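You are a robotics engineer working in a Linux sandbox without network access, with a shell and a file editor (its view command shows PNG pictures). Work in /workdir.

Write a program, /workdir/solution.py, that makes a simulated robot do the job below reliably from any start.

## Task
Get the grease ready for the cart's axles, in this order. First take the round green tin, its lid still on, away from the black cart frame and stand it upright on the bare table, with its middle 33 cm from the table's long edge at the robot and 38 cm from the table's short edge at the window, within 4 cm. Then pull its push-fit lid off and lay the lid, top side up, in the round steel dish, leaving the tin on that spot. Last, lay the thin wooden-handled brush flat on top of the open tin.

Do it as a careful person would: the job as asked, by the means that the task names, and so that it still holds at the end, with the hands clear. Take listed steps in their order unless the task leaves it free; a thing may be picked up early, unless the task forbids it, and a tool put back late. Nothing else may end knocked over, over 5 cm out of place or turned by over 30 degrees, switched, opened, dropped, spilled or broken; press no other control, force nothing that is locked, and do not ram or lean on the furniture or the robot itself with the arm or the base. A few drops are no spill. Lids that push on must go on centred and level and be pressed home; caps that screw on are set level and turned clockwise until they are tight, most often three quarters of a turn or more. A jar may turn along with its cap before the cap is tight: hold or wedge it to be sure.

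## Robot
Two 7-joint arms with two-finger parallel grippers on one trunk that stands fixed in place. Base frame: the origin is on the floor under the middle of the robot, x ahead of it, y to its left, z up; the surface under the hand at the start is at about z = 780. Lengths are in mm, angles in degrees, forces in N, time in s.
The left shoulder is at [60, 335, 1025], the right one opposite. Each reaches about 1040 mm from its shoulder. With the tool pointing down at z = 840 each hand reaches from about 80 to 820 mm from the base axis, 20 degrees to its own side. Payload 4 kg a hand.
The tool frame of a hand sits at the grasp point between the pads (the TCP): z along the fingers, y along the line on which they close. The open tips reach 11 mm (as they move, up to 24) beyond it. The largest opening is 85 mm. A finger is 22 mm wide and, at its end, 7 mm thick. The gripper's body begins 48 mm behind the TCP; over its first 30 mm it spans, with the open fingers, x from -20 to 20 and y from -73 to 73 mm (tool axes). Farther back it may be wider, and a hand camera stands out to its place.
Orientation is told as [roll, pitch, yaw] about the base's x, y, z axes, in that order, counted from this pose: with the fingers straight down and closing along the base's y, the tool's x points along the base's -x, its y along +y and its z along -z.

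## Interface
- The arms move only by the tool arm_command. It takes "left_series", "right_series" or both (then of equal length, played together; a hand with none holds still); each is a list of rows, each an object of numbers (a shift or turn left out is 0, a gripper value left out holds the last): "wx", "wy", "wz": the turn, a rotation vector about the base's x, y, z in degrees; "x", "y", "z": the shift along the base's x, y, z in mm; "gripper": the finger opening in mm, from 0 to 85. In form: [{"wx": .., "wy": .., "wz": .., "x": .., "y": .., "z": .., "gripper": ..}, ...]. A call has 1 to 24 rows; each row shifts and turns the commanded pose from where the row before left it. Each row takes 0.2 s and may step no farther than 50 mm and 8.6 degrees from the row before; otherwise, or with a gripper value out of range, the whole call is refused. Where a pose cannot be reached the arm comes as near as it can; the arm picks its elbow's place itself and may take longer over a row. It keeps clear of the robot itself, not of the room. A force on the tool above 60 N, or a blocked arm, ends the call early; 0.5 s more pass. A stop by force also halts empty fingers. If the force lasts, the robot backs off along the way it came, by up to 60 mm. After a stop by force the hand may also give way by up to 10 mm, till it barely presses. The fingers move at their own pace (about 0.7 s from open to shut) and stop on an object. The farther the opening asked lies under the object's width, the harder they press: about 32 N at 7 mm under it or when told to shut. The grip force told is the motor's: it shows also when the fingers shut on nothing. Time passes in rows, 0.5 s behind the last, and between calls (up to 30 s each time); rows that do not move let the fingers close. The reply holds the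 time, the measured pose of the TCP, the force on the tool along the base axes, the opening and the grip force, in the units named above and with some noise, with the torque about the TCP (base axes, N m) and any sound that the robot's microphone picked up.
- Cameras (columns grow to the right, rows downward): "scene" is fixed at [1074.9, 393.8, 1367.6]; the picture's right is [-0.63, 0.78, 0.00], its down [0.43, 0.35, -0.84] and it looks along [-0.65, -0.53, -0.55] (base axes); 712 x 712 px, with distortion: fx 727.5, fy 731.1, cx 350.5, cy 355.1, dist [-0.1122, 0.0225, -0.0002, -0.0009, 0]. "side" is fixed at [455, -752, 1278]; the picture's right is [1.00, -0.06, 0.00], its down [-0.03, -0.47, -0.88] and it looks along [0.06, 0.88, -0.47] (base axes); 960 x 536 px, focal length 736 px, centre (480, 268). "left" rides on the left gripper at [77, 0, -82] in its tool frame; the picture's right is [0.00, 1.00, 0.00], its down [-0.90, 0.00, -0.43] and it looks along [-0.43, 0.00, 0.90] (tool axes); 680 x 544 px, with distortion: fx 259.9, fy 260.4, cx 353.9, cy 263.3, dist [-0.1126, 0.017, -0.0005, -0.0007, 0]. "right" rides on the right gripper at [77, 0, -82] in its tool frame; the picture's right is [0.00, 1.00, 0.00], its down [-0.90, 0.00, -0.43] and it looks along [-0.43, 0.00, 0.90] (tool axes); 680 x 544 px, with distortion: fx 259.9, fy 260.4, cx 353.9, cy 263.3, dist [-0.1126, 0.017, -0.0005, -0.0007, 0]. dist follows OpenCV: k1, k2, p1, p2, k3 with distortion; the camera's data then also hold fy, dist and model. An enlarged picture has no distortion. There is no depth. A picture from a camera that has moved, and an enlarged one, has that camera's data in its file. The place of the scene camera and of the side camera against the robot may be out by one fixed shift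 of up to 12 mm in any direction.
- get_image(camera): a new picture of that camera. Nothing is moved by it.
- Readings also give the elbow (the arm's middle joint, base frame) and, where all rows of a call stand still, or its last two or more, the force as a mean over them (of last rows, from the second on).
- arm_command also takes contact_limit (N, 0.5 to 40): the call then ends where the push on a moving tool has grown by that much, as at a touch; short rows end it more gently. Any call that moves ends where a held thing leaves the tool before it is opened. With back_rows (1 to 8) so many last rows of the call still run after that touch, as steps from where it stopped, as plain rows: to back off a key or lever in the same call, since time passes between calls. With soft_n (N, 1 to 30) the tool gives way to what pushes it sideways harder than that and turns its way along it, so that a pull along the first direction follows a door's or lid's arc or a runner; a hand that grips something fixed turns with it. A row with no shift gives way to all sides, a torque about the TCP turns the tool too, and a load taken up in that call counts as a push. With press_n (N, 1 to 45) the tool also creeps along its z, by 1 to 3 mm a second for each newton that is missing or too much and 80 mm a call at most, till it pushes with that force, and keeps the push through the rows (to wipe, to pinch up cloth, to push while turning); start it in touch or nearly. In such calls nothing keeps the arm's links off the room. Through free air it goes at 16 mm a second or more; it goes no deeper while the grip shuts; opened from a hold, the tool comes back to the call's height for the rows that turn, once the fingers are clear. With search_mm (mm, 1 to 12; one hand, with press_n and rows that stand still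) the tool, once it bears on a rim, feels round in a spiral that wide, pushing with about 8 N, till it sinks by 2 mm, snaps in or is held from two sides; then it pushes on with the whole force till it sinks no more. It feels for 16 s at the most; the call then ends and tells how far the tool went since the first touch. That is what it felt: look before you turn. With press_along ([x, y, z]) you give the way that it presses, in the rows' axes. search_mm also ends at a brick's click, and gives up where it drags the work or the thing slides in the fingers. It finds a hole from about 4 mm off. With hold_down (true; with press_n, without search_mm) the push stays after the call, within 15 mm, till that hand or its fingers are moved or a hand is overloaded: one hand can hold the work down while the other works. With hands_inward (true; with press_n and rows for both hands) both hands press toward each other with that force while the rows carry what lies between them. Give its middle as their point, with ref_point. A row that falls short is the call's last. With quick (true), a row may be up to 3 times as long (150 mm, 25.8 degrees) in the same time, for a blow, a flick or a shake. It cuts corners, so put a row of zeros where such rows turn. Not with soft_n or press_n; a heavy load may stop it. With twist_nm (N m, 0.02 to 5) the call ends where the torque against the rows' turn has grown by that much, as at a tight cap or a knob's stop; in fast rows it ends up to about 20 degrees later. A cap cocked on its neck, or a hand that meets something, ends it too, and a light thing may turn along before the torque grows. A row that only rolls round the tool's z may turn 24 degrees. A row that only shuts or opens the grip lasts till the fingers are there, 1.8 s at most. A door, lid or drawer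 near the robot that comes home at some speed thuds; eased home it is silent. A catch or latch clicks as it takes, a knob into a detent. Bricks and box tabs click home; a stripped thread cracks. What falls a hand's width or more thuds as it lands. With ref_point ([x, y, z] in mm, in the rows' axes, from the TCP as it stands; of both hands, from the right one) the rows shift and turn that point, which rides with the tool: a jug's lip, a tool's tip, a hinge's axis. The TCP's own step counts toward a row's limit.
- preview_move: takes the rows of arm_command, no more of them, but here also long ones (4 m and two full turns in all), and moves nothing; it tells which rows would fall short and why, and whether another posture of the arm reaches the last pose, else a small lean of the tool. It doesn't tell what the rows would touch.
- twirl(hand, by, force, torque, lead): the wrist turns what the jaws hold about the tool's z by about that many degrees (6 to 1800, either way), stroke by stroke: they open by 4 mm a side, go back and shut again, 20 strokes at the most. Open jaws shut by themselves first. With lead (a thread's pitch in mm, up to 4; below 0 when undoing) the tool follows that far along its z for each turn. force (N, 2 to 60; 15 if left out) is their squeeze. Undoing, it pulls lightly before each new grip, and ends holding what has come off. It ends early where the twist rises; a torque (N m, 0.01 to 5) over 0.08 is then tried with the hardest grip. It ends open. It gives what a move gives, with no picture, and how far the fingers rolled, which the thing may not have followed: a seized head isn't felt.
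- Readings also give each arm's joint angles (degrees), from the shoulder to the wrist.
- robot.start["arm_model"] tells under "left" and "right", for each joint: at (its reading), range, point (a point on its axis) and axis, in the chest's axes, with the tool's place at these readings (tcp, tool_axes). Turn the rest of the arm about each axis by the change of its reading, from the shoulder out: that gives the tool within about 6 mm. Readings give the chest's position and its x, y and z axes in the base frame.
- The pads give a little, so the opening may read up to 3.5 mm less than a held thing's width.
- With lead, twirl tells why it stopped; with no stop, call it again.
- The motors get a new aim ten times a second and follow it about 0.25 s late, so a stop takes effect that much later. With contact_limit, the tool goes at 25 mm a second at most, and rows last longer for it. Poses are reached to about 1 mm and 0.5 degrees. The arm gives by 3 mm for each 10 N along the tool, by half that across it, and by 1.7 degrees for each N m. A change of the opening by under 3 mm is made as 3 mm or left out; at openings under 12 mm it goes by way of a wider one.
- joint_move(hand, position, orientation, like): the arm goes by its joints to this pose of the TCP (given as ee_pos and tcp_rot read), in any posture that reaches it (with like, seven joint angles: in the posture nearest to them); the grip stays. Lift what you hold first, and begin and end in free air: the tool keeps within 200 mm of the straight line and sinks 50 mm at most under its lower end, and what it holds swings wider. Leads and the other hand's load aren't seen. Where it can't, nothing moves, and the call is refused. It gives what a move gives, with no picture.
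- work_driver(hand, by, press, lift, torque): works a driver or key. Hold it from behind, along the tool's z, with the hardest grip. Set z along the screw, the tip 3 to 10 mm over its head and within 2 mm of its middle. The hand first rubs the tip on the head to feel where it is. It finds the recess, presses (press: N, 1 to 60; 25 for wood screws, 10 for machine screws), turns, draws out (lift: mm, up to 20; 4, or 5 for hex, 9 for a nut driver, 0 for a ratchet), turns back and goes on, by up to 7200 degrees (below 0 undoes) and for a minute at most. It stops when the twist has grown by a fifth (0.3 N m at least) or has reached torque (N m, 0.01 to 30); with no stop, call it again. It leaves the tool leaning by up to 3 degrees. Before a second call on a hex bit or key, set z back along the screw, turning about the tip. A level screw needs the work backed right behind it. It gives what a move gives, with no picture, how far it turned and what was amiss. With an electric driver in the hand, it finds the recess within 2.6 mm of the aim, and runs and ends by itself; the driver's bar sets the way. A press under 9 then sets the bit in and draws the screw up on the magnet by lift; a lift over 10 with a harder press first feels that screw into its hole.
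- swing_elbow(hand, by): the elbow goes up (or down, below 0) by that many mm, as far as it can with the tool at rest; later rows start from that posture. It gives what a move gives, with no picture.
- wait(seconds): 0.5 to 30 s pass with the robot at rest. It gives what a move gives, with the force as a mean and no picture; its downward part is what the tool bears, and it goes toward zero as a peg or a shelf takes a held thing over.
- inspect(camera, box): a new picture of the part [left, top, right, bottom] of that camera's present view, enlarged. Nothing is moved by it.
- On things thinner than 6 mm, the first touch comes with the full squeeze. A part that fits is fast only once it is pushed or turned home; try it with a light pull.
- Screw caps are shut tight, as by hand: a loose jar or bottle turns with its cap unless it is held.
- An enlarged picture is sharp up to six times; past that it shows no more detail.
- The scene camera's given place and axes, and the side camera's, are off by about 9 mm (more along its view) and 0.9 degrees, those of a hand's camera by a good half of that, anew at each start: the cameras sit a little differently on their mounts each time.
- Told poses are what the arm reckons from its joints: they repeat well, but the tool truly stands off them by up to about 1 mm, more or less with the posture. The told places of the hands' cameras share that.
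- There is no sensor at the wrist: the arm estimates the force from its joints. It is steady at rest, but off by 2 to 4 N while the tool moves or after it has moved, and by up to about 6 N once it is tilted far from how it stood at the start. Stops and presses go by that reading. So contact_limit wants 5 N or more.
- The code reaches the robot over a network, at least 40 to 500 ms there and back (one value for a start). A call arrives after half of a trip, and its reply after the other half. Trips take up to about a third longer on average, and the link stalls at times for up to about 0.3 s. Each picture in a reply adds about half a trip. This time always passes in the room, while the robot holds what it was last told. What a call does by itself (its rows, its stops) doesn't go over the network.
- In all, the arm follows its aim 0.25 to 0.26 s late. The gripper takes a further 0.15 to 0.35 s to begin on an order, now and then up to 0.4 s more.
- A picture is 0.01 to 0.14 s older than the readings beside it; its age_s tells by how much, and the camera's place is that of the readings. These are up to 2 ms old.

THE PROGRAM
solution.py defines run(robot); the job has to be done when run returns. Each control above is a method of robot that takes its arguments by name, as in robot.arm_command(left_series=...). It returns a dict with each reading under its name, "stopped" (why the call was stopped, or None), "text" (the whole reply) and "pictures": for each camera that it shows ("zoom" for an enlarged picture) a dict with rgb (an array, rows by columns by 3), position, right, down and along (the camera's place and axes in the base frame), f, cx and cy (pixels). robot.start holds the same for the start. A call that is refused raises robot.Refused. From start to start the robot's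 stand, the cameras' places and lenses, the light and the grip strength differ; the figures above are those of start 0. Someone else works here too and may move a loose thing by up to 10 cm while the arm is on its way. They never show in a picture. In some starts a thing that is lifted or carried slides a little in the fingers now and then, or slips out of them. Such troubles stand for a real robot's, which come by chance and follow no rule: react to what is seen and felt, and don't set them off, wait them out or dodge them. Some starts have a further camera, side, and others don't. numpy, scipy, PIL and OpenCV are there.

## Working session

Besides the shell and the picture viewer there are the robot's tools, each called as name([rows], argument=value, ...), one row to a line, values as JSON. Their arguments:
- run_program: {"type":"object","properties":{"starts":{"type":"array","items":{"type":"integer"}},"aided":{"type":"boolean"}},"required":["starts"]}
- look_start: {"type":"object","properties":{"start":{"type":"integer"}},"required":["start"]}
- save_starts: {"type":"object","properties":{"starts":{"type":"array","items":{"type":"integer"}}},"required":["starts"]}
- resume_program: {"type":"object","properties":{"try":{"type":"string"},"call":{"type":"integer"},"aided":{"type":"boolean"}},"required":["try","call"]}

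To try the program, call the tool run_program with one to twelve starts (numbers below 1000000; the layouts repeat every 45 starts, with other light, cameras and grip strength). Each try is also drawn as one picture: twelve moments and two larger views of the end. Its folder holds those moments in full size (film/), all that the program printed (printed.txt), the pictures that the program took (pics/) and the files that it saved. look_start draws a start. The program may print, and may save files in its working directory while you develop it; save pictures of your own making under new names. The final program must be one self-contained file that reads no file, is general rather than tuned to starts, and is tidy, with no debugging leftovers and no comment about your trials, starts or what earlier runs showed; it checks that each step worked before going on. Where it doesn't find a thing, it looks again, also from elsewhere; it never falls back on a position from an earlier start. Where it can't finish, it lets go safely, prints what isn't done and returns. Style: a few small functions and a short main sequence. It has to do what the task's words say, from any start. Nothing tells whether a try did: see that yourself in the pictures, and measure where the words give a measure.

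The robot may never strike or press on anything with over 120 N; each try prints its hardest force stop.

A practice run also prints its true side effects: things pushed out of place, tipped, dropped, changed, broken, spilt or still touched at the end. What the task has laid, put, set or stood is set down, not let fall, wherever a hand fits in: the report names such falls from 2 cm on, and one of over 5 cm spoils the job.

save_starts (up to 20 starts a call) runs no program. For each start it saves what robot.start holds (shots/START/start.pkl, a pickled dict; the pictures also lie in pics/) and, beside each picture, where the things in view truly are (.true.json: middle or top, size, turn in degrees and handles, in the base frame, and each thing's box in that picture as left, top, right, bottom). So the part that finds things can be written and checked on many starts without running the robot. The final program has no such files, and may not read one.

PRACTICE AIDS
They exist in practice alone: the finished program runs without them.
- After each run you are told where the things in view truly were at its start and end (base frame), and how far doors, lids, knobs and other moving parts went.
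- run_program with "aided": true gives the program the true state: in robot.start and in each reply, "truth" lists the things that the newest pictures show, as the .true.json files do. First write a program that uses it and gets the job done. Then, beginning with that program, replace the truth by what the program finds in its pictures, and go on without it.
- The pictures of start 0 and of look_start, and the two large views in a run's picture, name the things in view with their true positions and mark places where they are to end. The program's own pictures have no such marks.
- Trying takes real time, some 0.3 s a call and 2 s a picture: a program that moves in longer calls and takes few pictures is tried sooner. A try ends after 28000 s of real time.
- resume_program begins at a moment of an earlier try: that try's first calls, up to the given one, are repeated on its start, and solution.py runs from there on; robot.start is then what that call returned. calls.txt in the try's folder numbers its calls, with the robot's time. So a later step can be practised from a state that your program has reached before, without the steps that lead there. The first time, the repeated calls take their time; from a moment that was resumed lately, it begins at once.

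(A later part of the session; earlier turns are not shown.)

```bash
cd /workdir; cat > summ.py <<'E'
import json,glob,pickle,sys,os
for s in sorted(int(d) for d in os.listdir('shots')):
    T={}
    for f in glob.glob(f'shots/{s}/pics/*.true.json'):
        for t in json.load(open(f))['things']:
            T.setdefault(t['name'],t)
    st=pickle.load(open(f'shots/{s}/start.pkl','rb'))
    print(s,list(st['pictures']),st['left_ee_pos'],st['right_ee_pos'],st['left_tcp_rot'],st['right_tcp_rot'],st['chest position'],st['pictures']['scene']['position'])
    for n in ['grease tin','grease tin lid','steel parts dish','grease brush','assembly table right end']:
        t=T.get(n)
        if t: print('   ',n,t.get('centre',t.get('top')),t['size'],t['yaw'],t.get('tilt'),t.get('foot_top_z'))
    print('    ',[n for n in T if n not in ['grease tin','grease tin lid','steel parts dish','grease brush','assembly table right end']])
E
python3 summ.py
```

```text
0 ['scene', 'right', 'left', 'side'] [434.7, 150.2, 1060.6] [406.0, -215.6, 1117.6] [0.0, 0.0, 0.0] [0.0, 0.0, 0.1] [-0.2, 0.0, 1024.7] [1074.9  393.8 1367.6]
    grease tin [523.0, -289.0, 844.0] [71.0, 71.0, 36.0] 90.0 0 [826.0, 862.0]
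    grease tin lid [523.0, -289.0, 859.0] [76.0, 76.0, 9.0] 90.0 0 [854.0, 863.0]
    steel parts dish [440.0, -130.0, 809.0] [150.0, 146.0, 42.0] 90.0 0 [788.0, 830.0]
    grease brush [770.0, -119.0, 792.0] [171.0, 15.0, 7.0] 90.0 0 [788.0, 795.0]
    assembly table right end [660.0, 140.0, 780.0] [280.0, 120.0] 90.0 None None
     ['wheel fitting sheet', 'lock nut', 'tow handle']
1 ['scene', 'right', 'left', 'side'] [426.4, 171.5, 1092.3] [400.5, -226.6, 1095.3] [0.0, 0.0, 0.0] [0.1, -0.1, -0.2] [-0.0, 0.0, 1024.9] [1000.1  199.  1558.5]
    grease tin [473.0, -240.0, 844.0] [71.0, 71.0, 36.0] 90.0 0 [826.0, 862.0]
    grease tin lid [473.0, -240.0, 859.0] [76.0, 76.0, 9.0] 90.0 0 [854.0, 863.0]
    steel parts dish [390.0, -80.0, 809.0] [150.0, 146.0, 42.0] 90.0 0 [788.0, 830.0]
    grease brush [720.0, -69.0, 792.0] [171.0, 15.0, 7.0] 90.0 0 [788.0, 795.0]
    assembly table right end [610.0, 190.0, 780.0] [280.0, 120.0] 90.0 None None
     ['lock nut', 'wheel fitting sheet', 'instruction leaflet', 'rear axle assembly']
2 ['scene', 'right', 'left', 'side'] [482.0, 251.3, 1057.4] [416.0, -196.6, 1143.6] [0.0, 0.1, 0.0] [0.0, -0.1, -0.1] [0.1, 0.0, 1024.9] [1064.7 -344.3 1423. ]
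    grease tin [522.0, -190.0, 844.0] [71.0, 71.0, 36.0] 90.0 0 [826.0, 862.0]
    grease tin lid [522.0, -190.0, 859.0] [76.0, 76.0, 9.0] 90.0 0 [854.0, 863.0]
    steel parts dish [440.0, -30.0, 809.0] [150.0, 146.0, 42.0] 90.0 0 [788.0, 830.0]
    grease brush [770.0, -20.0, 792.0] [171.0, 15.0, 7.0] 90.0 0 [788.0, 795.0]
    assembly table right end [660.0, 240.0, 780.0] [280.0, 120.0] 90.0 None None
     ['wheel fitting sheet', 'lock nut', 'tow handle', 'instruction leaflet']
3 ['scene', 'right', 'left', 'side'] [430.9, 161.0, 1094.0] [491.8, -231.7, 1051.6] [0.0, 0.0, 0.1] [0.0, -0.1, 0.0] [0.1, 0.0, 1024.8] [1093.6 -431.  1388.5]
    grease tin [573.0, -239.0, 844.0] [71.0, 71.0, 36.0] 90.0 0 [826.0, 862.0]
    grease tin lid [573.0, -239.0, 859.0] [76.0, 76.0, 9.0] 90.0 0 [854.0, 863.0]
    steel parts dish [490.0, -80.0, 809.0] [150.0, 146.0, 42.0] 90.0 0 [788.0, 830.0]
    grease brush [820.0, -69.0, 792.0] [171.0, 15.0, 7.0] 90.0 0 [788.0, 795.0]
    assembly table right end [710.0, 190.0, 780.0] [280.0, 120.0] 90.0 None None
     ['lock nut', 'wheel fitting sheet', 'instruction leaflet', 'rear axle assembly']
4 ['scene', 'right', 'left', 'side'] [435.4, 149.9, 1060.1] [416.5, -196.1, 1115.4] [-0.1, -0.1, 0.2] [0.1, 0.0, -0.1] [-0.0, 0.0, 1024.7] [ 663.1  483.5 1622.3]
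    grease tin [522.0, -240.0, 844.0] [71.0, 71.0, 36.0] 90.0 0 [826.0, 862.0]
    grease tin lid [522.0, -240.0, 859.0] [76.0, 76.0, 9.0] 90.0 0 [854.0, 863.0]
    steel parts dish [440.0, -80.0, 809.0] [150.0, 146.0, 42.0] 90.0 0 [788.0, 830.0]
    grease brush [770.0, -70.0, 792.0] [171.0, 15.0, 7.0] 90.0 0 [788.0, 795.0]
    assembly table right end [660.0, 190.0, 780.0] [280.0, 120.0] 90.0 None None
     ['wheel fitting sheet', 'lock nut', 'instruction leaflet']
5 ['scene', 'right', 'left', 'side'] [431.1, 159.9, 1135.1] [480.0, -255.2, 1071.1] [0.0, 0.0, 0.0] [0.0, 0.0, 0.0] [0.0, -0.2, 1024.8] [ 888.3  546.6 1391.3]
    grease tin [523.0, -289.0, 844.0] [71.0, 71.0, 36.0] 90.0 0 [826.0, 862.0]
    grease tin lid [523.0, -289.0, 859.0] [76.0, 76.0, 9.0] 90.0 0 [854.0, 863.0]
    steel parts dish [440.0, -130.0, 809.0] [150.0, 146.0, 42.0] 90.0 0 [788.0, 830.0]
    grease brush [770.0, -119.0, 792.0] [171.0, 15.0, 7.0] 90.0 0 [788.0, 795.0]
    assembly table right end [660.0, 140.0, 780.0] [280.0, 120.0] 90.0 None None
     ['lock nut', 'wheel fitting sheet', 'instruction leaflet', 'rear axle assembly']
6 ['scene', 'right', 'left', 'side'] [429.1, 165.3, 1115.1] [418.1, -190.1, 1088.7] [0.0, 0.0, 0.0] [0.0, 0.1, 0.1] [-0.2, 0.1, 1024.7] [ 943.8  447.2 1475.5]
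    grease tin [472.0, -240.0, 844.0] [71.0, 71.0, 36.0] 90.0 0 [826.0, 862.0]
    grease tin lid [472.0, -240.0, 859.0] [76.0, 76.0, 9.0] 90.0 0 [854.0, 863.0]
    steel parts dish [390.0, -80.0, 809.0] [150.0, 146.0, 42.0] 90.0 0 [788.0, 830.0]
    grease brush [720.0, -70.0, 792.0] [171.0, 15.0, 7.0] 90.0 0 [788.0, 795.0]
    assembly table right end [610.0, 190.0, 780.0] [280.0, 120.0] 90.0 None None
     ['lock nut', 'wheel fitting sheet', 'instruction leaflet', 'rear axle assembly']
7 ['scene', 'right', 'left', 'side'] [428.7, 166.2, 1087.0] [418.3, -190.5, 1078.3] [0.0, 0.0, 0.0] [0.0, 0.0, 0.0] [-0.3, 0.0, 1024.7] [1006.9 -697.9 1703.3]
    grease tin [522.0, -190.0, 844.0] [71.0, 71.0, 36.0] 90.0 0 [826.0, 862.0]
    grease tin lid [522.0, -190.0, 859.0] [76.0, 76.0, 9.0] 90.0 0 [854.0, 863.0]
    steel parts dish [440.0, -30.0, 809.0] [150.0, 146.0, 42.0] 90.0 0 [788.0, 830.0]
    grease brush [770.0, -20.0, 792.0] [171.0, 15.0, 7.0] 90.0 0 [788.0, 795.0]
    assembly table right end [660.0, 240.0, 780.0] [280.0, 120.0] 90.0 None None
     ['lock nut', 'wheel fitting sheet', 'instruction leaflet', 'rear axle assembly']
8 ['scene', 'right', 'left', 'side'] [356.6, 120.2, 1147.7] [393.8, -237.5, 1145.3] [0.0, -0.2, 0.0] [0.1, -0.1, 0.0] [-0.1, 0.1, 1024.7] [1120.3  -65.3 1559.9]
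    grease tin [573.0, -239.0, 844.0] [71.0, 71.0, 36.0] 90.0 0 [826.0, 862.0]
    grease tin lid [573.0, -239.0, 859.0] [76.0, 76.0, 9.0] 90.0 0 [854.0, 863.0]
    steel parts dish [490.0, -80.0, 809.0] [150.0, 146.0, 42.0] 90.0 0 [788.0, 830.0]
    grease brush [820.0, -69.0, 792.0] [171.0, 15.0, 7.0] 90.0 0 [788.0, 795.0]
    assembly table right end [710.0, 190.0, 780.0] [280.0, 120.0] 90.0 None None
     ['lock nut', 'wheel fitting sheet']
9 ['scene', 'right', 'left', 'side'] [429.8, 164.5, 1119.9] [476.1, -262.4, 1041.3] [0.0, 0.0, 0.1] [0.0, 0.0, 0.0] [0.0, -0.0, 1024.9] [ 953.8  570.  1388.4]
    grease tin [523.0, -239.0, 844.0] [71.0, 71.0, 36.0] 90.0 0 [826.0, 862.0]
    grease tin lid [523.0, -239.0, 859.0] [76.0, 76.0, 9.0] 90.0 0 [854.0, 863.0]
    steel parts dish [440.0, -80.0, 809.0] [150.0, 146.0, 42.0] 90.0 0 [788.0, 830.0]
    grease brush [770.0, -69.0, 792.0] [171.0, 15.0, 7.0] 90.0 0 [788.0, 795.0]
    assembly table right end [660.0, 190.0, 780.0] [280.0, 120.0] 90.0 None None
     ['lock nut', 'instruction leaflet', 'wheel fitting sheet', 'rear axle assembly']
10 ['scene', 'right', 'left', 'side'] [449.4, 95.8, 1054.8] [445.9, -311.5, 1106.4] [0.0, 0.0, 0.0] [0.1, 0.0, 0.0] [-0.1, -0.0, 1024.6] [1138.9 -139.9 1463. ]
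    grease tin [523.0, -289.0, 844.0] [71.0, 71.0, 36.0] 90.0 0 [826.0, 862.0]
    grease tin lid [523.0, -289.0, 859.0] [76.0, 76.0, 9.0] 90.0 0 [854.0, 863.0]
    steel parts dish [440.0, -130.0, 809.0] [150.0, 146.0, 42.0] 90.0 0 [788.0, 830.0]
    grease brush [770.0, -119.0, 792.0] [171.0, 15.0, 7.0] 90.0 0 [788.0, 795.0]
    assembly table right end [660.0, 140.0, 780.0] [280.0, 120.0] 90.0 None None
     ['wheel fitting sheet', 'lock nut', 'instruction leaflet', 'rear axle assembly']
11 ['scene', 'right', 'left', 'side'] [439.7, 134.5, 1089.2] [469.4, -274.2, 1084.4] [0.0, -0.1, -0.1] [0.1, 0.0, -0.1] [-0.1, 0.0, 1024.6] [1026.4  443.9 1387.6]
    grease tin [473.0, -240.0, 844.0] [71.0, 71.0, 36.0] 90.0 0 [826.0, 862.0]
    grease tin lid [473.0, -240.0, 859.0] [76.0, 76.0, 9.0] 90.0 0 [854.0, 863.0]
    steel parts dish [390.0, -80.0, 809.0] [150.0, 146.0, 42.0] 90.0 0 [788.0, 830.0]
    grease brush [720.0, -69.0, 792.0] [171.0, 15.0, 7.0] 90.0 0 [788.0, 795.0]
    assembly table right end [610.0, 190.0, 780.0] [280.0, 120.0] 90.0 None None
     ['lock nut', 'wheel fitting sheet', 'instruction leaflet', 'rear axle assembly']
12 ['scene', 'right', 'left', 'side'] [508.8, 191.4, 1041.7] [429.2, -165.7, 1113.8] [0.0, 0.0, 0.0] [0.0, 0.0, 0.0] [0.0, 0.1, 1024.9] [ 892.3  459.6 1596.7]
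    grease tin [522.0, -190.0, 844.0] [71.0, 71.0, 36.0] 90.0 0 [826.0, 862.0]
    grease tin lid [522.0, -190.0, 859.0] [76.0, 76.0, 9.0] 90.0 0 [854.0, 863.0]
    steel parts dish [440.0, -30.0, 809.0] [150.0, 146.0, 42.0] 90.0 0 [788.0, 830.0]
    grease brush [770.0, -20.0, 792.0] [171.0, 15.0, 7.0] 90.0 0 [788.0, 795.0]
    assembly table right end [660.0, 240.0, 780.0] [280.0, 120.0] 90.0 None None
     ['wheel fitting sheet', 'lock nut', 'instruction leaflet', 'tow handle', 'rear axle assembly', 'rubber mallet']
13 ['scene', 'right', 'left', 'side'] [497.6, 218.4, 1043.2] [476.3, -262.2, 1072.9] [0.0, -0.1, -0.1] [0.1, -0.1, 0.0] [-0.1, -0.0, 1024.9] [1182.2  -42.  1499.7]
    grease tin [573.0, -239.0, 844.0] [71.0, 71.0, 36.0] 90.0 0 [826.0, 862.0]
    grease tin lid [573.0, -239.0, 859.0] [76.0, 76.0, 9.0] 90.0 0 [854.0, 863.0]
    steel parts dish [490.0, -80.0, 809.0] [150.0, 146.0, 42.0] 90.0 0 [788.0, 830.0]
    grease brush [820.0, -69.0, 792.0] [171.0, 15.0, 7.0] 90.0 0 [788.0, 795.0]
    assembly table right end [710.0, 190.0, 780.0] [280.0, 120.0] 90.0 None None
     ['wheel fitting sheet', 'lock nut', 'instruction leaflet', 'rear axle assembly', 'tow handle']
14 ['scene', 'right', 'left', 'side'] [494.3, 226.3, 1040.7] [483.9, -248.3, 1080.2] [0.0, 0.0, 0.1] [0.0, -0.2, 0.1] [0.0, 0.0, 1024.9] [ 706.4  466.  1623.9]
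    grease tin [523.0, -239.0, 844.0] [71.0, 71.0, 36.0] 90.0 0 [826.0, 862.0]
    grease tin lid [523.0, -239.0, 859.0] [76.0, 76.0, 9.0] 90.0 0 [854.0, 863.0]
    steel parts dish [440.0, -80.0, 809.0] [150.0, 146.0, 42.0] 90.0 0 [788.0, 830.0]
    grease brush [770.0, -69.0, 792.0] [171.0, 15.0, 7.0] 90.0 0 [788.0, 795.0]
    assembly table right end [660.0, 190.0, 780.0] [280.0, 120.0] 90.0 None None
     ['lock nut', 'wheel fitting sheet', 'instruction leaflet', 'rear axle assembly', 'tow handle', 'rubber mallet']
15 ['scene', 'right', 'left', 'side'] [449.7, 94.9, 1042.7] [416.6, -194.9, 1076.9] [0.0, 0.0, 0.0] [0.1, -0.1, 0.0] [0.0, 0.1, 1024.6] [1285.3    5.8 1826.8]
    grease tin [523.0, -289.0, 844.0] [71.0, 71.0, 36.0] 90.0 0 [826.0, 862.0]
    grease tin lid [523.0, -289.0, 859.0] [76.0, 76.0, 9.0] 90.0 0 [854.0, 863.0]
    steel parts dish [440.0, -130.0, 809.0] [150.0, 146.0, 42.0] 90.0 0 [788.0, 830.0]
    grease brush [770.0, -119.0, 792.0] [171.0, 15.0, 7.0] 90.0 0 [788.0, 795.0]
    assembly table right end [660.0, 140.0, 780.0] [280.0, 120.0] 90.0 None None
     ['wheel fitting sheet', 'lock nut', 'instruction leaflet']
16 ['scene', 'right', 'left', 'side'] [442.9, 123.6, 1055.3] [396.6, -232.8, 1097.7] [-0.1, 0.0, 0.1] [0.0, -0.1, 0.0] [0.1, 0.0, 1024.7] [1436.4  660.6 2018.7]
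    grease tin [473.0, -240.0, 844.0] [71.0, 71.0, 36.0] 90.0 0 [826.0, 862.0]
    grease tin lid [473.0, -240.0, 859.0] [76.0, 76.0, 9.0] 90.0 0 [854.0, 863.0]
    steel parts dish [390.0, -80.0, 809.0] [150.0, 146.0, 42.0] 90.0 0 [788.0, 830.0]
    grease brush [720.0, -69.0, 792.0] [171.0, 15.0, 7.0] 90.0 0 [788.0, 795.0]
    assembly table right end [610.0, 190.0, 780.0] [280.0, 120.0] 90.0 None None
     ['lock nut', 'wheel fitting sheet', 'instruction leaflet', 'rear axle assembly']
17 ['scene', 'right', 'left', 'side'] [423.5, 178.0, 1137.9] [434.3, -150.5, 1077.2] [0.0, 0.0, 0.0] [0.0, 0.0, 0.1] [-0.1, 0.1, 1024.7] [1010.4 -324.4 1496.2]
    grease tin [523.0, -189.0, 844.0] [71.0, 71.0, 36.0] 90.0 0 [826.0, 862.0]
    grease tin lid [523.0, -189.0, 859.0] [76.0, 76.0, 9.0] 90.0 0 [854.0, 863.0]
    steel parts dish [440.0, -30.0, 809.0] [150.0, 146.0, 42.0] 90.0 0 [788.0, 830.0]
    grease brush [770.0, -19.0, 792.0] [171.0, 15.0, 7.0] 90.0 0 [788.0, 795.0]
    assembly table right end [660.0, 240.0, 780.0] [280.0, 120.0] 90.0 None None
     ['lock nut', 'wheel fitting sheet', 'instruction leaflet', 'rear axle assembly']
18 ['scene', 'right', 'left', 'side'] [437.8, 140.6, 1096.5] [416.8, -194.0, 1075.5] [-0.1, -0.1, 0.0] [0.0, 0.0, 0.1] [0.0, 0.1, 1024.7] [ 782.8  680.7 1399.4]
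    grease tin [573.0, -239.0, 844.0] [71.0, 71.0, 36.0] 90.0 0 [826.0, 862.0]
    grease tin lid [573.0, -239.0, 859.0] [76.0, 76.0, 9.0] 90.0 0 [854.0, 863.0]
    steel parts dish [490.0, -80.0, 809.0] [150.0, 146.0, 42.0] 90.0 0 [788.0, 830.0]
    grease brush [820.0, -69.0, 792.0] [171.0, 15.0, 7.0] 90.0 0 [788.0, 795.0]
    assembly table right end [710.0, 190.0, 780.0] [280.0, 120.0] 90.0 None None
     ['lock nut', 'wheel fitting sheet', 'instruction leaflet']
19 ['scene', 'right', 'left', 'side'] [496.0, 220.0, 1039.9] [429.1, -167.3, 1109.9] [-0.1, 0.1, 0.0] [0.0, 0.0, -0.1] [-0.2, -0.0, 1024.8] [ 705.5  490.8 1606.7]
    grease tin [522.0, -240.0, 844.0] [71.0, 71.0, 36.0] 90.0 0 [826.0, 862.0]
    grease tin lid [522.0, -240.0, 859.0] [76.0, 76.0, 9.0] 90.0 0 [854.0, 863.0]
    steel parts dish [440.0, -80.0, 809.0] [150.0, 146.0, 42.0] 90.0 0 [788.0, 830.0]
    grease brush [770.0, -70.0, 792.0] [171.0, 15.0, 7.0] 90.0 0 [788.0, 795.0]
    assembly table right end [660.0, 190.0, 780.0] [280.0, 120.0] 90.0 None None
     ['wheel fitting sheet', 'lock nut', 'tow handle', 'rubber mallet', 'instruction leaflet']
20 ['scene', 'right', 'left', 'side'] [449.3, 97.9, 1059.4] [374.4, -268.5, 1138.8] [-0.1, 0.0, 0.0] [0.0, -0.1, 0.0] [0.1, 0.1, 1024.7] [ 820.3  417.4 1563.5]
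    grease tin [523.0, -289.0, 844.0] [71.0, 71.0, 36.0] 90.0 0 [826.0, 862.0]
    grease tin lid [523.0, -289.0, 859.0] [76.0, 76.0, 9.0] 90.0 0 [854.0, 863.0]
    steel parts dish [440.0, -130.0, 809.0] [150.0, 146.0, 42.0] 90.0 0 [788.0, 830.0]
    grease brush [770.0, -119.0, 792.0] [171.0, 15.0, 7.0] 90.0 0 [788.0, 795.0]
    assembly table right end [660.0, 140.0, 780.0] [280.0, 120.0] 90.0 None None
     ['wheel fitting sheet', 'lock nut']
21 ['scene', 'right', 'left', 'side'] [446.2, 111.7, 1133.3] [410.3, -207.8, 1084.6] [0.0, -0.1, 0.0] [0.0, -0.1, 0.0] [-0.1, 0.3, 1024.9] [ 828.7 -360.  1583.5]
    grease tin [472.0, -240.0, 844.0] [71.0, 71.0, 36.0] 90.0 0 [826.0, 862.0]
    grease tin lid [472.0, -240.0, 859.0] [76.0, 76.0, 9.0] 90.0 0 [854.0, 863.0]
    steel parts dish [390.0, -80.0, 809.0] [150.0, 146.0, 42.0] 90.0 0 [788.0, 830.0]
    grease brush [720.0, -70.0, 792.0] [171.0, 15.0, 7.0] 90.0 0 [788.0, 795.0]
    assembly table right end [610.0, 190.0, 780.0] [280.0, 120.0] 90.0 None None
     ['lock nut', 'wheel fitting sheet', 'instruction leaflet', 'rear axle assembly']
22 ['scene', 'right', 'left', 'side'] [503.1, 206.7, 1052.5] [506.2, -197.4, 1046.5] [0.0, -0.1, 0.3] [0.0, 0.0, 0.0] [-0.2, -0.0, 1024.8] [ 814.7 -654.3 1836.9]
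    grease tin [522.0, -190.0, 844.0] [71.0, 71.0, 36.0] 90.0 0 [826.0, 862.0]
    grease tin lid [522.0, -190.0, 859.0] [76.0, 76.0, 9.0] 90.0 0 [854.0, 863.0]
    steel parts dish [440.0, -30.0, 809.0] [150.0, 146.0, 42.0] 90.0 0 [788.0, 830.0]
    grease brush [770.0, -20.0, 792.0] [171.0, 15.0, 7.0] 90.0 0 [788.0, 795.0]
    assembly table right end [660.0, 240.0, 780.0] [280.0, 120.0] 90.0 None None
     ['lock nut', 'wheel fitting sheet', 'instruction leaflet', 'rear axle assembly', 'tow handle']
23 ['scene', 'right', 'left', 'side'] [437.2, 142.0, 1116.6] [485.5, -245.2, 1071.1] [0.0, 0.0, 0.0] [0.0, -0.2, -0.2] [-0.1, -0.2, 1025.0] [ 861.2 -573.6 1429.1]
    grease tin [573.0, -239.0, 844.0] [71.0, 71.0, 36.0] 90.0 0 [826.0, 862.0]
    grease tin lid [573.0, -239.0, 859.0] [76.0, 76.0, 9.0] 90.0 0 [854.0, 863.0]
    steel parts dish [490.0, -80.0, 809.0] [150.0, 146.0, 42.0] 90.0 0 [788.0, 830.0]
    grease brush [820.0, -69.0, 792.0] [171.0, 15.0, 7.0] 90.0 0 [788.0, 795.0]
    assembly table right end [710.0, 190.0, 780.0] [280.0, 120.0] 90.0 None None
     ['lock nut', 'wheel fitting sheet', 'instruction leaflet', 'rear axle assembly']
24 ['scene', 'right', 'left', 'side'] [436.7, 144.5, 1136.8] [471.2, -269.7, 1082.4] [0.0, 0.1, 0.1] [0.0, 0.0, 0.0] [0.1, 0.1, 1024.7] [1154.2 -698.7 1616.2]
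    grease tin [523.0, -239.0, 844.0] [71.0, 71.0, 36.0] 90.0 0 [826.0, 862.0]
    grease tin lid [523.0, -239.0, 859.0] [76.0, 76.0, 9.0] 90.0 0 [854.0, 863.0]
    steel parts dish [440.0, -80.0, 809.0] [150.0, 146.0, 42.0] 90.0 0 [788.0, 830.0]
    grease brush [770.0, -69.0, 792.0] [171.0, 15.0, 7.0] 90.0 0 [788.0, 795.0]
    assembly table right end [660.0, 190.0, 780.0] [280.0, 120.0] 90.0 None None
     ['lock nut', 'instruction leaflet', 'wheel fitting sheet', 'rear axle assembly']
25 ['scene', 'right', 'left', 'side'] [362.1, 101.9, 1144.7] [442.4, -315.7, 1103.4] [0.0, 0.0, 0.1] [0.0, 0.0, 0.0] [-0.2, 0.1, 1024.9] [1065.3  116.5 1537.5]
    grease tin [523.0, -289.0, 844.0] [71.0, 71.0, 36.0] 90.0 0 [826.0, 862.0]
    grease tin lid [523.0, -289.0, 859.0] [76.0, 76.0, 9.0] 90.0 0 [854.0, 863.0]
    steel parts dish [440.0, -130.0, 809.0] [150.0, 146.0, 42.0] 90.0 0 [788.0, 830.0]
    grease brush [770.0, -119.0, 792.0] [171.0, 15.0, 7.0] 90.0 0 [788.0, 795.0]
    assembly table right end [660.0, 140.0, 780.0] [280.0, 120.0] 90.0 None None
     ['lock nut', 'wheel fitting sheet', 'instruction leaflet', 'rear axle assembly']
26 ['scene', 'right', 'left', 'side'] [430.2, 163.3, 1145.7] [423.8, -178.7, 1116.3] [0.0, 0.0, 0.1] [0.1, -0.1, 0.0] [-0.0, 0.0, 1025.0] [1047.4  164.9 1522.2]
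    grease tin [473.0, -240.0, 844.0] [71.0, 71.0, 36.0] 90.0 0 [826.0, 862.0]
    grease tin lid [473.0, -240.0, 859.0] [76.0, 76.0, 9.0] 90.0 0 [854.0, 863.0]
    steel parts dish [390.0, -80.0, 809.0] [150.0, 146.0, 42.0] 90.0 0 [788.0, 830.0]
    grease brush [720.0, -69.0, 792.0] [171.0, 15.0, 7.0] 90.0 0 [788.0, 795.0]
    assembly table right end [610.0, 190.0, 780.0] [280.0, 120.0] 90.0 None None
     ['lock nut', 'wheel fitting sheet', 'instruction leaflet', 'rear axle assembly']
27 ['scene', 'right', 'left', 'side'] [415.8, 195.2, 1121.3] [436.2, -145.0, 1104.1] [0.0, 0.0, 0.0] [0.0, 0.0, 0.0] [0.0, -0.0, 1024.9] [ 804.1  624.  1515.4]
    grease tin [523.0, -189.0, 844.0] [71.0, 71.0, 36.0] 90.0 0 [826.0, 862.0]
    grease tin lid [523.0, -189.0, 859.0] [76.0, 76.0, 9.0] 90.0 0 [854.0, 863.0]
    steel parts dish [440.0, -30.0, 809.0] [150.0, 146.0, 42.0] 90.0 0 [788.0, 830.0]
    grease brush [770.0, -19.0, 792.0] [171.0, 15.0, 7.0] 90.0 0 [788.0, 795.0]
    assembly table right end [660.0, 240.0, 780.0] [280.0, 120.0] 90.0 None None
     ['lock nut', 'wheel fitting sheet', 'instruction leaflet', 'rear axle assembly']
28 ['scene', 'right', 'left', 'side'] [446.6, 112.2, 1108.1] [469.3, -274.1, 1092.2] [0.1, 0.0, 0.1] [0.0, -0.1, 0.0] [-0.1, -0.1, 1024.9] [ 886.3  504.3 1544.3]
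    grease tin [573.0, -239.0, 844.0] [71.0, 71.0, 36.0] 90.0 0 [826.0, 862.0]
    grease tin lid [573.0, -239.0, 859.0] [76.0, 76.0, 9.0] 90.0 0 [854.0, 863.0]
    steel parts dish [490.0, -80.0, 809.0] [150.0, 146.0, 42.0] 90.0 0 [788.0, 830.0]
    grease brush [820.0, -69.0, 792.0] [171.0, 15.0, 7.0] 90.0 0 [788.0, 795.0]
    assembly table right end [710.0, 190.0, 780.0] [280.0, 120.0] 90.0 None None
     ['lock nut', 'wheel fitting sheet', 'instruction leaflet', 'rear axle assembly']
29 ['scene', 'right', 'left', 'side'] [434.7, 148.9, 1115.8] [409.9, -209.4, 1103.1] [-0.1, 0.1, 0.1] [0.0, -0.1, 0.0] [0.0, -0.2, 1024.8] [ 788.9  743.1 1841.3]
    grease tin [523.0, -239.0, 844.0] [71.0, 71.0, 36.0] 90.0 0 [826.0, 862.0]
    grease tin lid [523.0, -239.0, 859.0] [76.0, 76.0, 9.0] 90.0 0 [854.0, 863.0]
    steel parts dish [440.0, -80.0, 809.0] [150.0, 146.0, 42.0] 90.0 0 [788.0, 830.0]
    grease brush [770.0, -69.0, 792.0] [171.0, 15.0, 7.0] 90.0 0 [788.0, 795.0]
    assembly table right end [660.0, 190.0, 780.0] [280.0, 120.0] 90.0 None None
     ['lock nut', 'wheel fitting sheet', 'instruction leaflet']
30 ['scene', 'right', 'left', 'side'] [370.4, 64.9, 1145.5] [450.1, -304.4, 1110.1] [0.0, 0.0, 0.0] [0.0, -0.1, -0.2] [-0.0, -0.0, 1024.5] [1187.3  124.9 1386.4]
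    grease tin [523.0, -289.0, 844.0] [71.0, 71.0, 36.0] 90.0 0 [826.0, 862.0]
    grease tin lid [523.0, -289.0, 859.0] [76.0, 76.0, 9.0] 90.0 0 [854.0, 863.0]
    steel parts dish [440.0, -130.0, 809.0] [150.0, 146.0, 42.0] 90.0 0 [788.0, 830.0]
    grease brush [770.0, -119.0, 792.0] [171.0, 15.0, 7.0] 90.0 0 [788.0, 795.0]
    assembly table right end [660.0, 140.0, 780.0] [280.0, 120.0] 90.0 None None
     ['lock nut', 'wheel fitting sheet', 'instruction leaflet', 'rear axle assembly']
31 ['scene', 'right', 'left', 'side'] [443.5, 122.2, 1084.5] [492.6, -230.9, 1061.5] [0.0, 0.0, 0.1] [-0.1, 0.0, 0.0] [0.0, -0.2, 1024.7] [ 904.3  309.5 1592.6]
    grease tin [473.0, -240.0, 844.0] [71.0, 71.0, 36.0] 90.0 0 [826.0, 862.0]
    grease tin lid [473.0, -240.0, 859.0] [76.0, 76.0, 9.0] 90.0 0 [854.0, 863.0]
    steel parts dish [390.0, -80.0, 809.0] [150.0, 146.0, 42.0] 90.0 0 [788.0, 830.0]
    grease brush [720.0, -69.0, 792.0] [171.0, 15.0, 7.0] 90.0 0 [788.0, 795.0]
    assembly table right end [610.0, 190.0, 780.0] [280.0, 120.0] 90.0 None None
     ['lock nut', 'wheel fitting sheet', 'instruction leaflet', 'rear axle assembly']
32 ['scene', 'right', 'left', 'side'] [480.8, 252.8, 1081.7] [498.2, -216.5, 1048.3] [0.0, 0.0, 0.0] [0.0, 0.0, 0.0] [-0.0, 0.2, 1024.8] [ 777.4 -334.2 1633.7]
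    grease tin [523.0, -189.0, 844.0] [71.0, 71.0, 36.0] 90.0 0 [826.0, 862.0]
    grease tin lid [523.0, -189.0, 859.0] [76.0, 76.0, 9.0] 90.0 0 [854.0, 863.0]
    steel parts dish [440.0, -30.0, 809.0] [150.0, 146.0, 42.0] 90.0 0 [788.0, 830.0]
    grease brush [770.0, -19.0, 792.0] [171.0, 15.0, 7.0] 90.0 0 [788.0, 795.0]
    assembly table right end [660.0, 240.0, 780.0] [280.0, 120.0] 90.0 None None
     ['lock nut', 'wheel fitting sheet', 'instruction leaflet', 'rear axle assembly', 'tow handle']
33 ['scene', 'right', 'left', 'side'] [436.5, 144.2, 1103.0] [412.7, -202.5, 1088.6] [0.0, 0.0, 0.0] [0.0, 0.0, 0.1] [0.1, -0.0, 1024.7] [ 849.  -467.4 1547.8]
    grease tin [573.0, -239.0, 844.0] [71.0, 71.0, 36.0] 90.0 0 [826.0, 862.0]
    grease tin lid [573.0, -239.0, 859.0] [76.0, 76.0, 9.0] 90.0 0 [854.0, 863.0]
    steel parts dish [490.0, -80.0, 809.0] [150.0, 146.0, 42.0] 90.0 0 [788.0, 830.0]
    grease brush [820.0, -69.0, 792.0] [171.0, 15.0, 7.0] 90.0 0 [788.0, 795.0]
    assembly table right end [710.0, 190.0, 780.0] [280.0, 120.0] 90.0 None None
     ['lock nut', 'wheel fitting sheet', 'instruction leaflet']
34 ['scene', 'right', 'left', 'side'] [423.1, 180.0, 1107.8] [505.2, -200.1, 1045.1] [0.0, 0.0, 0.0] [0.1, 0.0, 0.0] [0.1, 0.1, 1024.9] [ 757.3 -628.9 1380.2]
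    grease tin [522.0, -240.0, 844.0] [71.0, 71.0, 36.0] 90.0 0 [826.0, 862.0]
    grease tin lid [522.0, -240.0, 859.0] [76.0, 76.0, 9.0] 90.0 0 [854.0, 863.0]
    steel parts dish [440.0, -80.0, 809.0] [150.0, 146.0, 42.0] 90.0 0 [788.0, 830.0]
    grease brush [770.0, -70.0, 792.0] [171.0, 15.0, 7.0] 90.0 0 [788.0, 795.0]
    assembly table right end [660.0, 190.0, 780.0] [280.0, 120.0] 90.0 None None
     ['lock nut', 'wheel fitting sheet', 'instruction leaflet', 'rear axle assembly']
```

```bash
cd /workdir; cat > mont.py <<'E'
import pickle,cv2,numpy as np,sys
def mont(cam,starts,out,w=400,cols=4):
    ims=[]
    for s in starts:
        st=pickle.load(open(f'shots/{s}/start.pkl','rb'))
        im=st['pictures'][cam]['rgb'][:,:,::-1]
        h=int(w*0.8)
        sc=min(w/im.shape[1],h/im.shape[0])
        r=cv2.resize(im,None,fx=sc,fy=sc,interpolation=cv2.INTER_AREA)
        c=np.zeros((h,w,3),np.uint8); c[:r.shape[0],:r.shape[1]]=r[:h,:w]
        cv2.putText(c,f'{s} {im.shape[1]}x{im.shape[0]}',(5,15),0,0.5,(0,255,255),1)
        ims.append(c)
    while len(ims)%cols: ims.append(ims[0]*0)
    cv2.imwrite(out,np.vstack([np.hstack(ims[i:i+cols]) for i in range(0,len(ims),cols)]))
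mont('scene',range(16),'m_scene.png')
mont('right',range(16),'m_right.png')
mont('left',range(16),'m_left.png')
for s in range(35):
    st=pickle.load(open(f'shots/{s}/start.pkl','rb'))
    p=st['pictures']['right']; q=st['pictures']['left']
    print(s,p['rgb'].shape,p['f'],p.get('dist'),np.round(p['position']-st['right_ee_pos'],1),p['along'], q['rgb'].shape,q['f'],np.round(q['position']-st['left_ee_pos'],1))
E
python3 mont.py
```

```text
0 (544, 680, 3) 259.9 [-0.1126  0.017  -0.0005 -0.0007  0.    ] [-76.7  -0.3  81.5] [ 4.294e-01 -3.000e-04 -9.031e-01] (544, 680, 3) 259.9 [-75.5  -0.1  82.4]
1 (544, 680, 3) 259.9 [-0.1126  0.017  -0.0005 -0.0007  0.    ] [-77.   -0.4  81.3] [ 4.343e-01  4.000e-04 -9.008e-01] (544, 680, 3) 259.9 [-75.    0.3  82.6]
2 (544, 680, 3) 259.9 [-0.1126  0.017  -0.0005 -0.0007  0.    ] [-73.5  -0.3  73.9] [ 4.328e-01  5.000e-04 -9.015e-01] (544, 680, 3) 259.9 [-75.3   0.4  82.6]
3 (544, 680, 3) 259.9 [-0.1126  0.017  -0.0005 -0.0007  0.    ] [-76.7  -0.3  81.4] [ 4.332e-01 -2.000e-04 -9.013e-01] (544, 680, 3) 259.9 [-75.5   0.2  82.4]
4 (544, 680, 3) 259.9 [-0.1126  0.017  -0.0005 -0.0007  0.    ] [-76.7  -0.2  81.4] [ 4.306e-01  6.000e-04 -9.026e-01] (544, 680, 3) 259.9 [-75.2  -0.2  82.7]
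5 (544, 680, 3) 259.9 [-0.1126  0.017  -0.0005 -0.0007  0.    ] [-76.9  -0.4  81.6] [ 0.4311  0.0024 -0.9022] (544, 680, 3) 259.9 [-75.3   0.3  82.5]
6 (544, 680, 3) 259.9 [-0.1126  0.017  -0.0005 -0.0007  0.    ] [-76.4  -0.3  81.4] [ 4.307e-01  4.000e-04 -9.025e-01] (544, 680, 3) 259.9 [-73.7   0.2  79.4]
7 (544, 680, 3) 259.9 [-0.1126  0.017  -0.0005 -0.0007  0.    ] [-76.8  -0.5  81.5] [ 4.308e-01  9.000e-04 -9.025e-01] (544, 680, 3) 259.9 [-75.2   0.2  82.3]
8 (544, 680, 3) 259.9 [-0.1126  0.017  -0.0005 -0.0007  0.    ] [-76.8  -0.6  81.5] [ 0.4324  0.0011 -0.9016] (544, 680, 3) 259.9 [-75.6   0.2  82.2]
9 (544, 680, 3) 259.9 [-0.1126  0.017  -0.0005 -0.0007  0.    ] [-77.   -0.3  81.4] [ 4.328e-01  6.000e-04 -9.015e-01] (544, 680, 3) 259.9 [-75.1   0.2  82.5]
10 (544, 680, 3) 259.9 [-0.1126  0.017  -0.0005 -0.0007  0.    ] [-76.9  -0.5  81.5] [ 0.4318  0.001  -0.902 ] (544, 680, 3) 259.9 [-75.4   0.2  82.5]
11 (544, 680, 3) 259.9 [-0.1126  0.017  -0.0005 -0.0007  0.    ] [-76.9  -0.4  81.7] [ 0.4301  0.0014 -0.9028] (544, 680, 3) 259.9 [-75.3   0.2  82.5]
12 (544, 680, 3) 259.9 [-0.1126  0.017  -0.0005 -0.0007  0.    ] [-77.1  -0.5  81.8] [ 4.285e-01  6.000e-04 -9.035e-01] (544, 680, 3) 259.9 [-75.5   0.3  82.4]
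13 (544, 680, 3) 259.9 [-0.1126  0.017  -0.0005 -0.0007  0.    ] [-76.9  -0.6  81.4] [ 4.333e-01  4.000e-04 -9.013e-01] (544, 680, 3) 259.9 [-75.3   0.4  82.4]
14 (544, 680, 3) 259.9 [-0.1126  0.017  -0.0005 -0.0007  0.    ] [-76.9  -0.5  81.4] [ 0.4331  0.002  -0.9014] (544, 680, 3) 259.9 [-75.4   0.1  82.5]
15 (544, 680, 3) 259.9 [-0.1126  0.017  -0.0005 -0.0007  0.    ] [-76.8  -0.5  81.6] [ 0.4302  0.0013 -0.9028] (544, 680, 3) 259.9 [-75.2   0.   82.4]
16 (544, 680, 3) 259.9 [-0.1126  0.017  -0.0005 -0.0007  0.    ] [-76.8  -0.7  81.3] [ 4.317e-01  9.000e-04 -9.021e-01] (544, 680, 3) 259.9 [-75.2   0.2  82.3]
17 (544, 680, 3) 259.9 [-0.1126  0.017  -0.0005 -0.0007  0.    ] [-76.7  -0.4  81.5] [ 0.431  -0.002  -0.9024] (544, 680, 3) 259.9 [-75.3   0.   82.4]
18 (544, 680, 3) 259.9 [-0.1126  0.017  -0.0005 -0.0007  0.    ] [-76.7  -0.3  81.7] [ 0.4312  0.0029 -0.9022] (544, 680, 3) 259.9 [-79.1   0.3  80.4]
19 (544, 680, 3) 259.9 [-0.1126  0.017  -0.0005 -0.0007  0.    ] [-76.8  -0.1  81.7] [ 0.43   -0.0015 -0.9029] (544, 680, 3) 259.9 [-75.2   0.3  82.7]
20 (544, 680, 3) 259.9 [-0.1126  0.017  -0.0005 -0.0007  0.    ] [-76.9  -0.3  81.5] [ 4.318e-01 -7.000e-04 -9.020e-01] (544, 680, 3) 259.9 [-75.5   0.3  82.3]
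21 (544, 680, 3) 259.9 [-0.1126  0.017  -0.0005 -0.0007  0.    ] [-76.8  -0.2  81.3] [ 4.309e-01  6.000e-04 -9.024e-01] (544, 680, 3) 259.9 [-75.3   0.1  82.4]
22 (544, 680, 3) 259.9 [-0.1126  0.017  -0.0005 -0.0007  0.    ] [-76.8  -0.2  81.3] [ 4.313e-01  5.000e-04 -9.022e-01] (544, 680, 3) 259.9 [-75.6   0.1  82.5]
23 (544, 680, 3) 259.9 [-0.1126  0.017  -0.0005 -0.0007  0.    ] [-77.1  -0.1  81.3] [ 0.4342 -0.0016 -0.9008] (544, 680, 3) 259.9 [-75.3   0.1  82.4]
24 (544, 680, 3) 259.9 [-0.1126  0.017  -0.0005 -0.0007  0.    ] [-76.7   0.1  81.9] [ 0.4306 -0.0011 -0.9026] (544, 680, 3) 259.9 [-75.1  -0.1  82.2]
25 (544, 680, 3) 259.9 [-0.1126  0.017  -0.0005 -0.0007  0.    ] [-76.9  -0.3  81.5] [ 0.4307  0.0013 -0.9025] (544, 680, 3) 259.9 [-75.1   0.   82.5]
26 (544, 680, 3) 259.9 [-0.1126  0.017  -0.0005 -0.0007  0.    ] [-76.9  -0.7  81.5] [ 0.4314  0.0031 -0.9022] (544, 680, 3) 259.9 [-75.6   0.1  82.4]
27 (544, 680, 3) 259.9 [-0.1126  0.017  -0.0005 -0.0007  0.    ] [-76.6  -0.3  81.3] [ 4.297e-01  7.000e-04 -9.030e-01] (544, 680, 3) 259.9 [-74.9   0.2  82.6]
28 (544, 680, 3) 259.9 [-0.1126  0.017  -0.0005 -0.0007  0.    ] [-77.1  -0.4  81.5] [ 0.4318 -0.     -0.9019] (544, 680, 3) 259.9 [-75.5  -0.1  82.5]
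29 (544, 680, 3) 259.9 [-0.1126  0.017  -0.0005 -0.0007  0.    ] [-77.1  -0.3  81.6] [ 4.324e-01  2.000e-04 -9.017e-01] (544, 680, 3) 259.9 [-75.1   0.3  82.6]
30 (544, 680, 3) 259.9 [-0.1126  0.017  -0.0005 -0.0007  0.    ] [-77.1  -0.4  81.4] [ 0.4337 -0.0022 -0.9011] (544, 680, 3) 259.9 [-75.3   0.3  82.4]
31 (544, 680, 3) 259.9 [-0.1126  0.017  -0.0005 -0.0007  0.    ] [-76.6   0.1  81.4] [ 0.4311  0.     -0.9023] (544, 680, 3) 259.9 [-75.5   0.1  82.4]
32 (544, 680, 3) 259.9 [-0.1126  0.017  -0.0005 -0.0007  0.    ] [-76.7  -0.4  81.3] [ 0.43    0.0019 -0.9028] (544, 680, 3) 259.9 [-75.5   0.3  82.3]
33 (544, 680, 3) 259.9 [-0.1126  0.017  -0.0005 -0.0007  0.    ] [-76.4  -0.4  81.6] [ 4.309e-01 -6.000e-04 -9.024e-01] (544, 680, 3) 259.9 [-75.2   0.3  82.2]
34 (544, 680, 3) 259.9 [-0.1126  0.017  -0.0005 -0.0007  0.    ] [-76.7  -0.3  81.5] [ 4.294e-01  3.000e-04 -9.031e-01] (544, 680, 3) 259.9 [-75.3   0.1  82.5]
```

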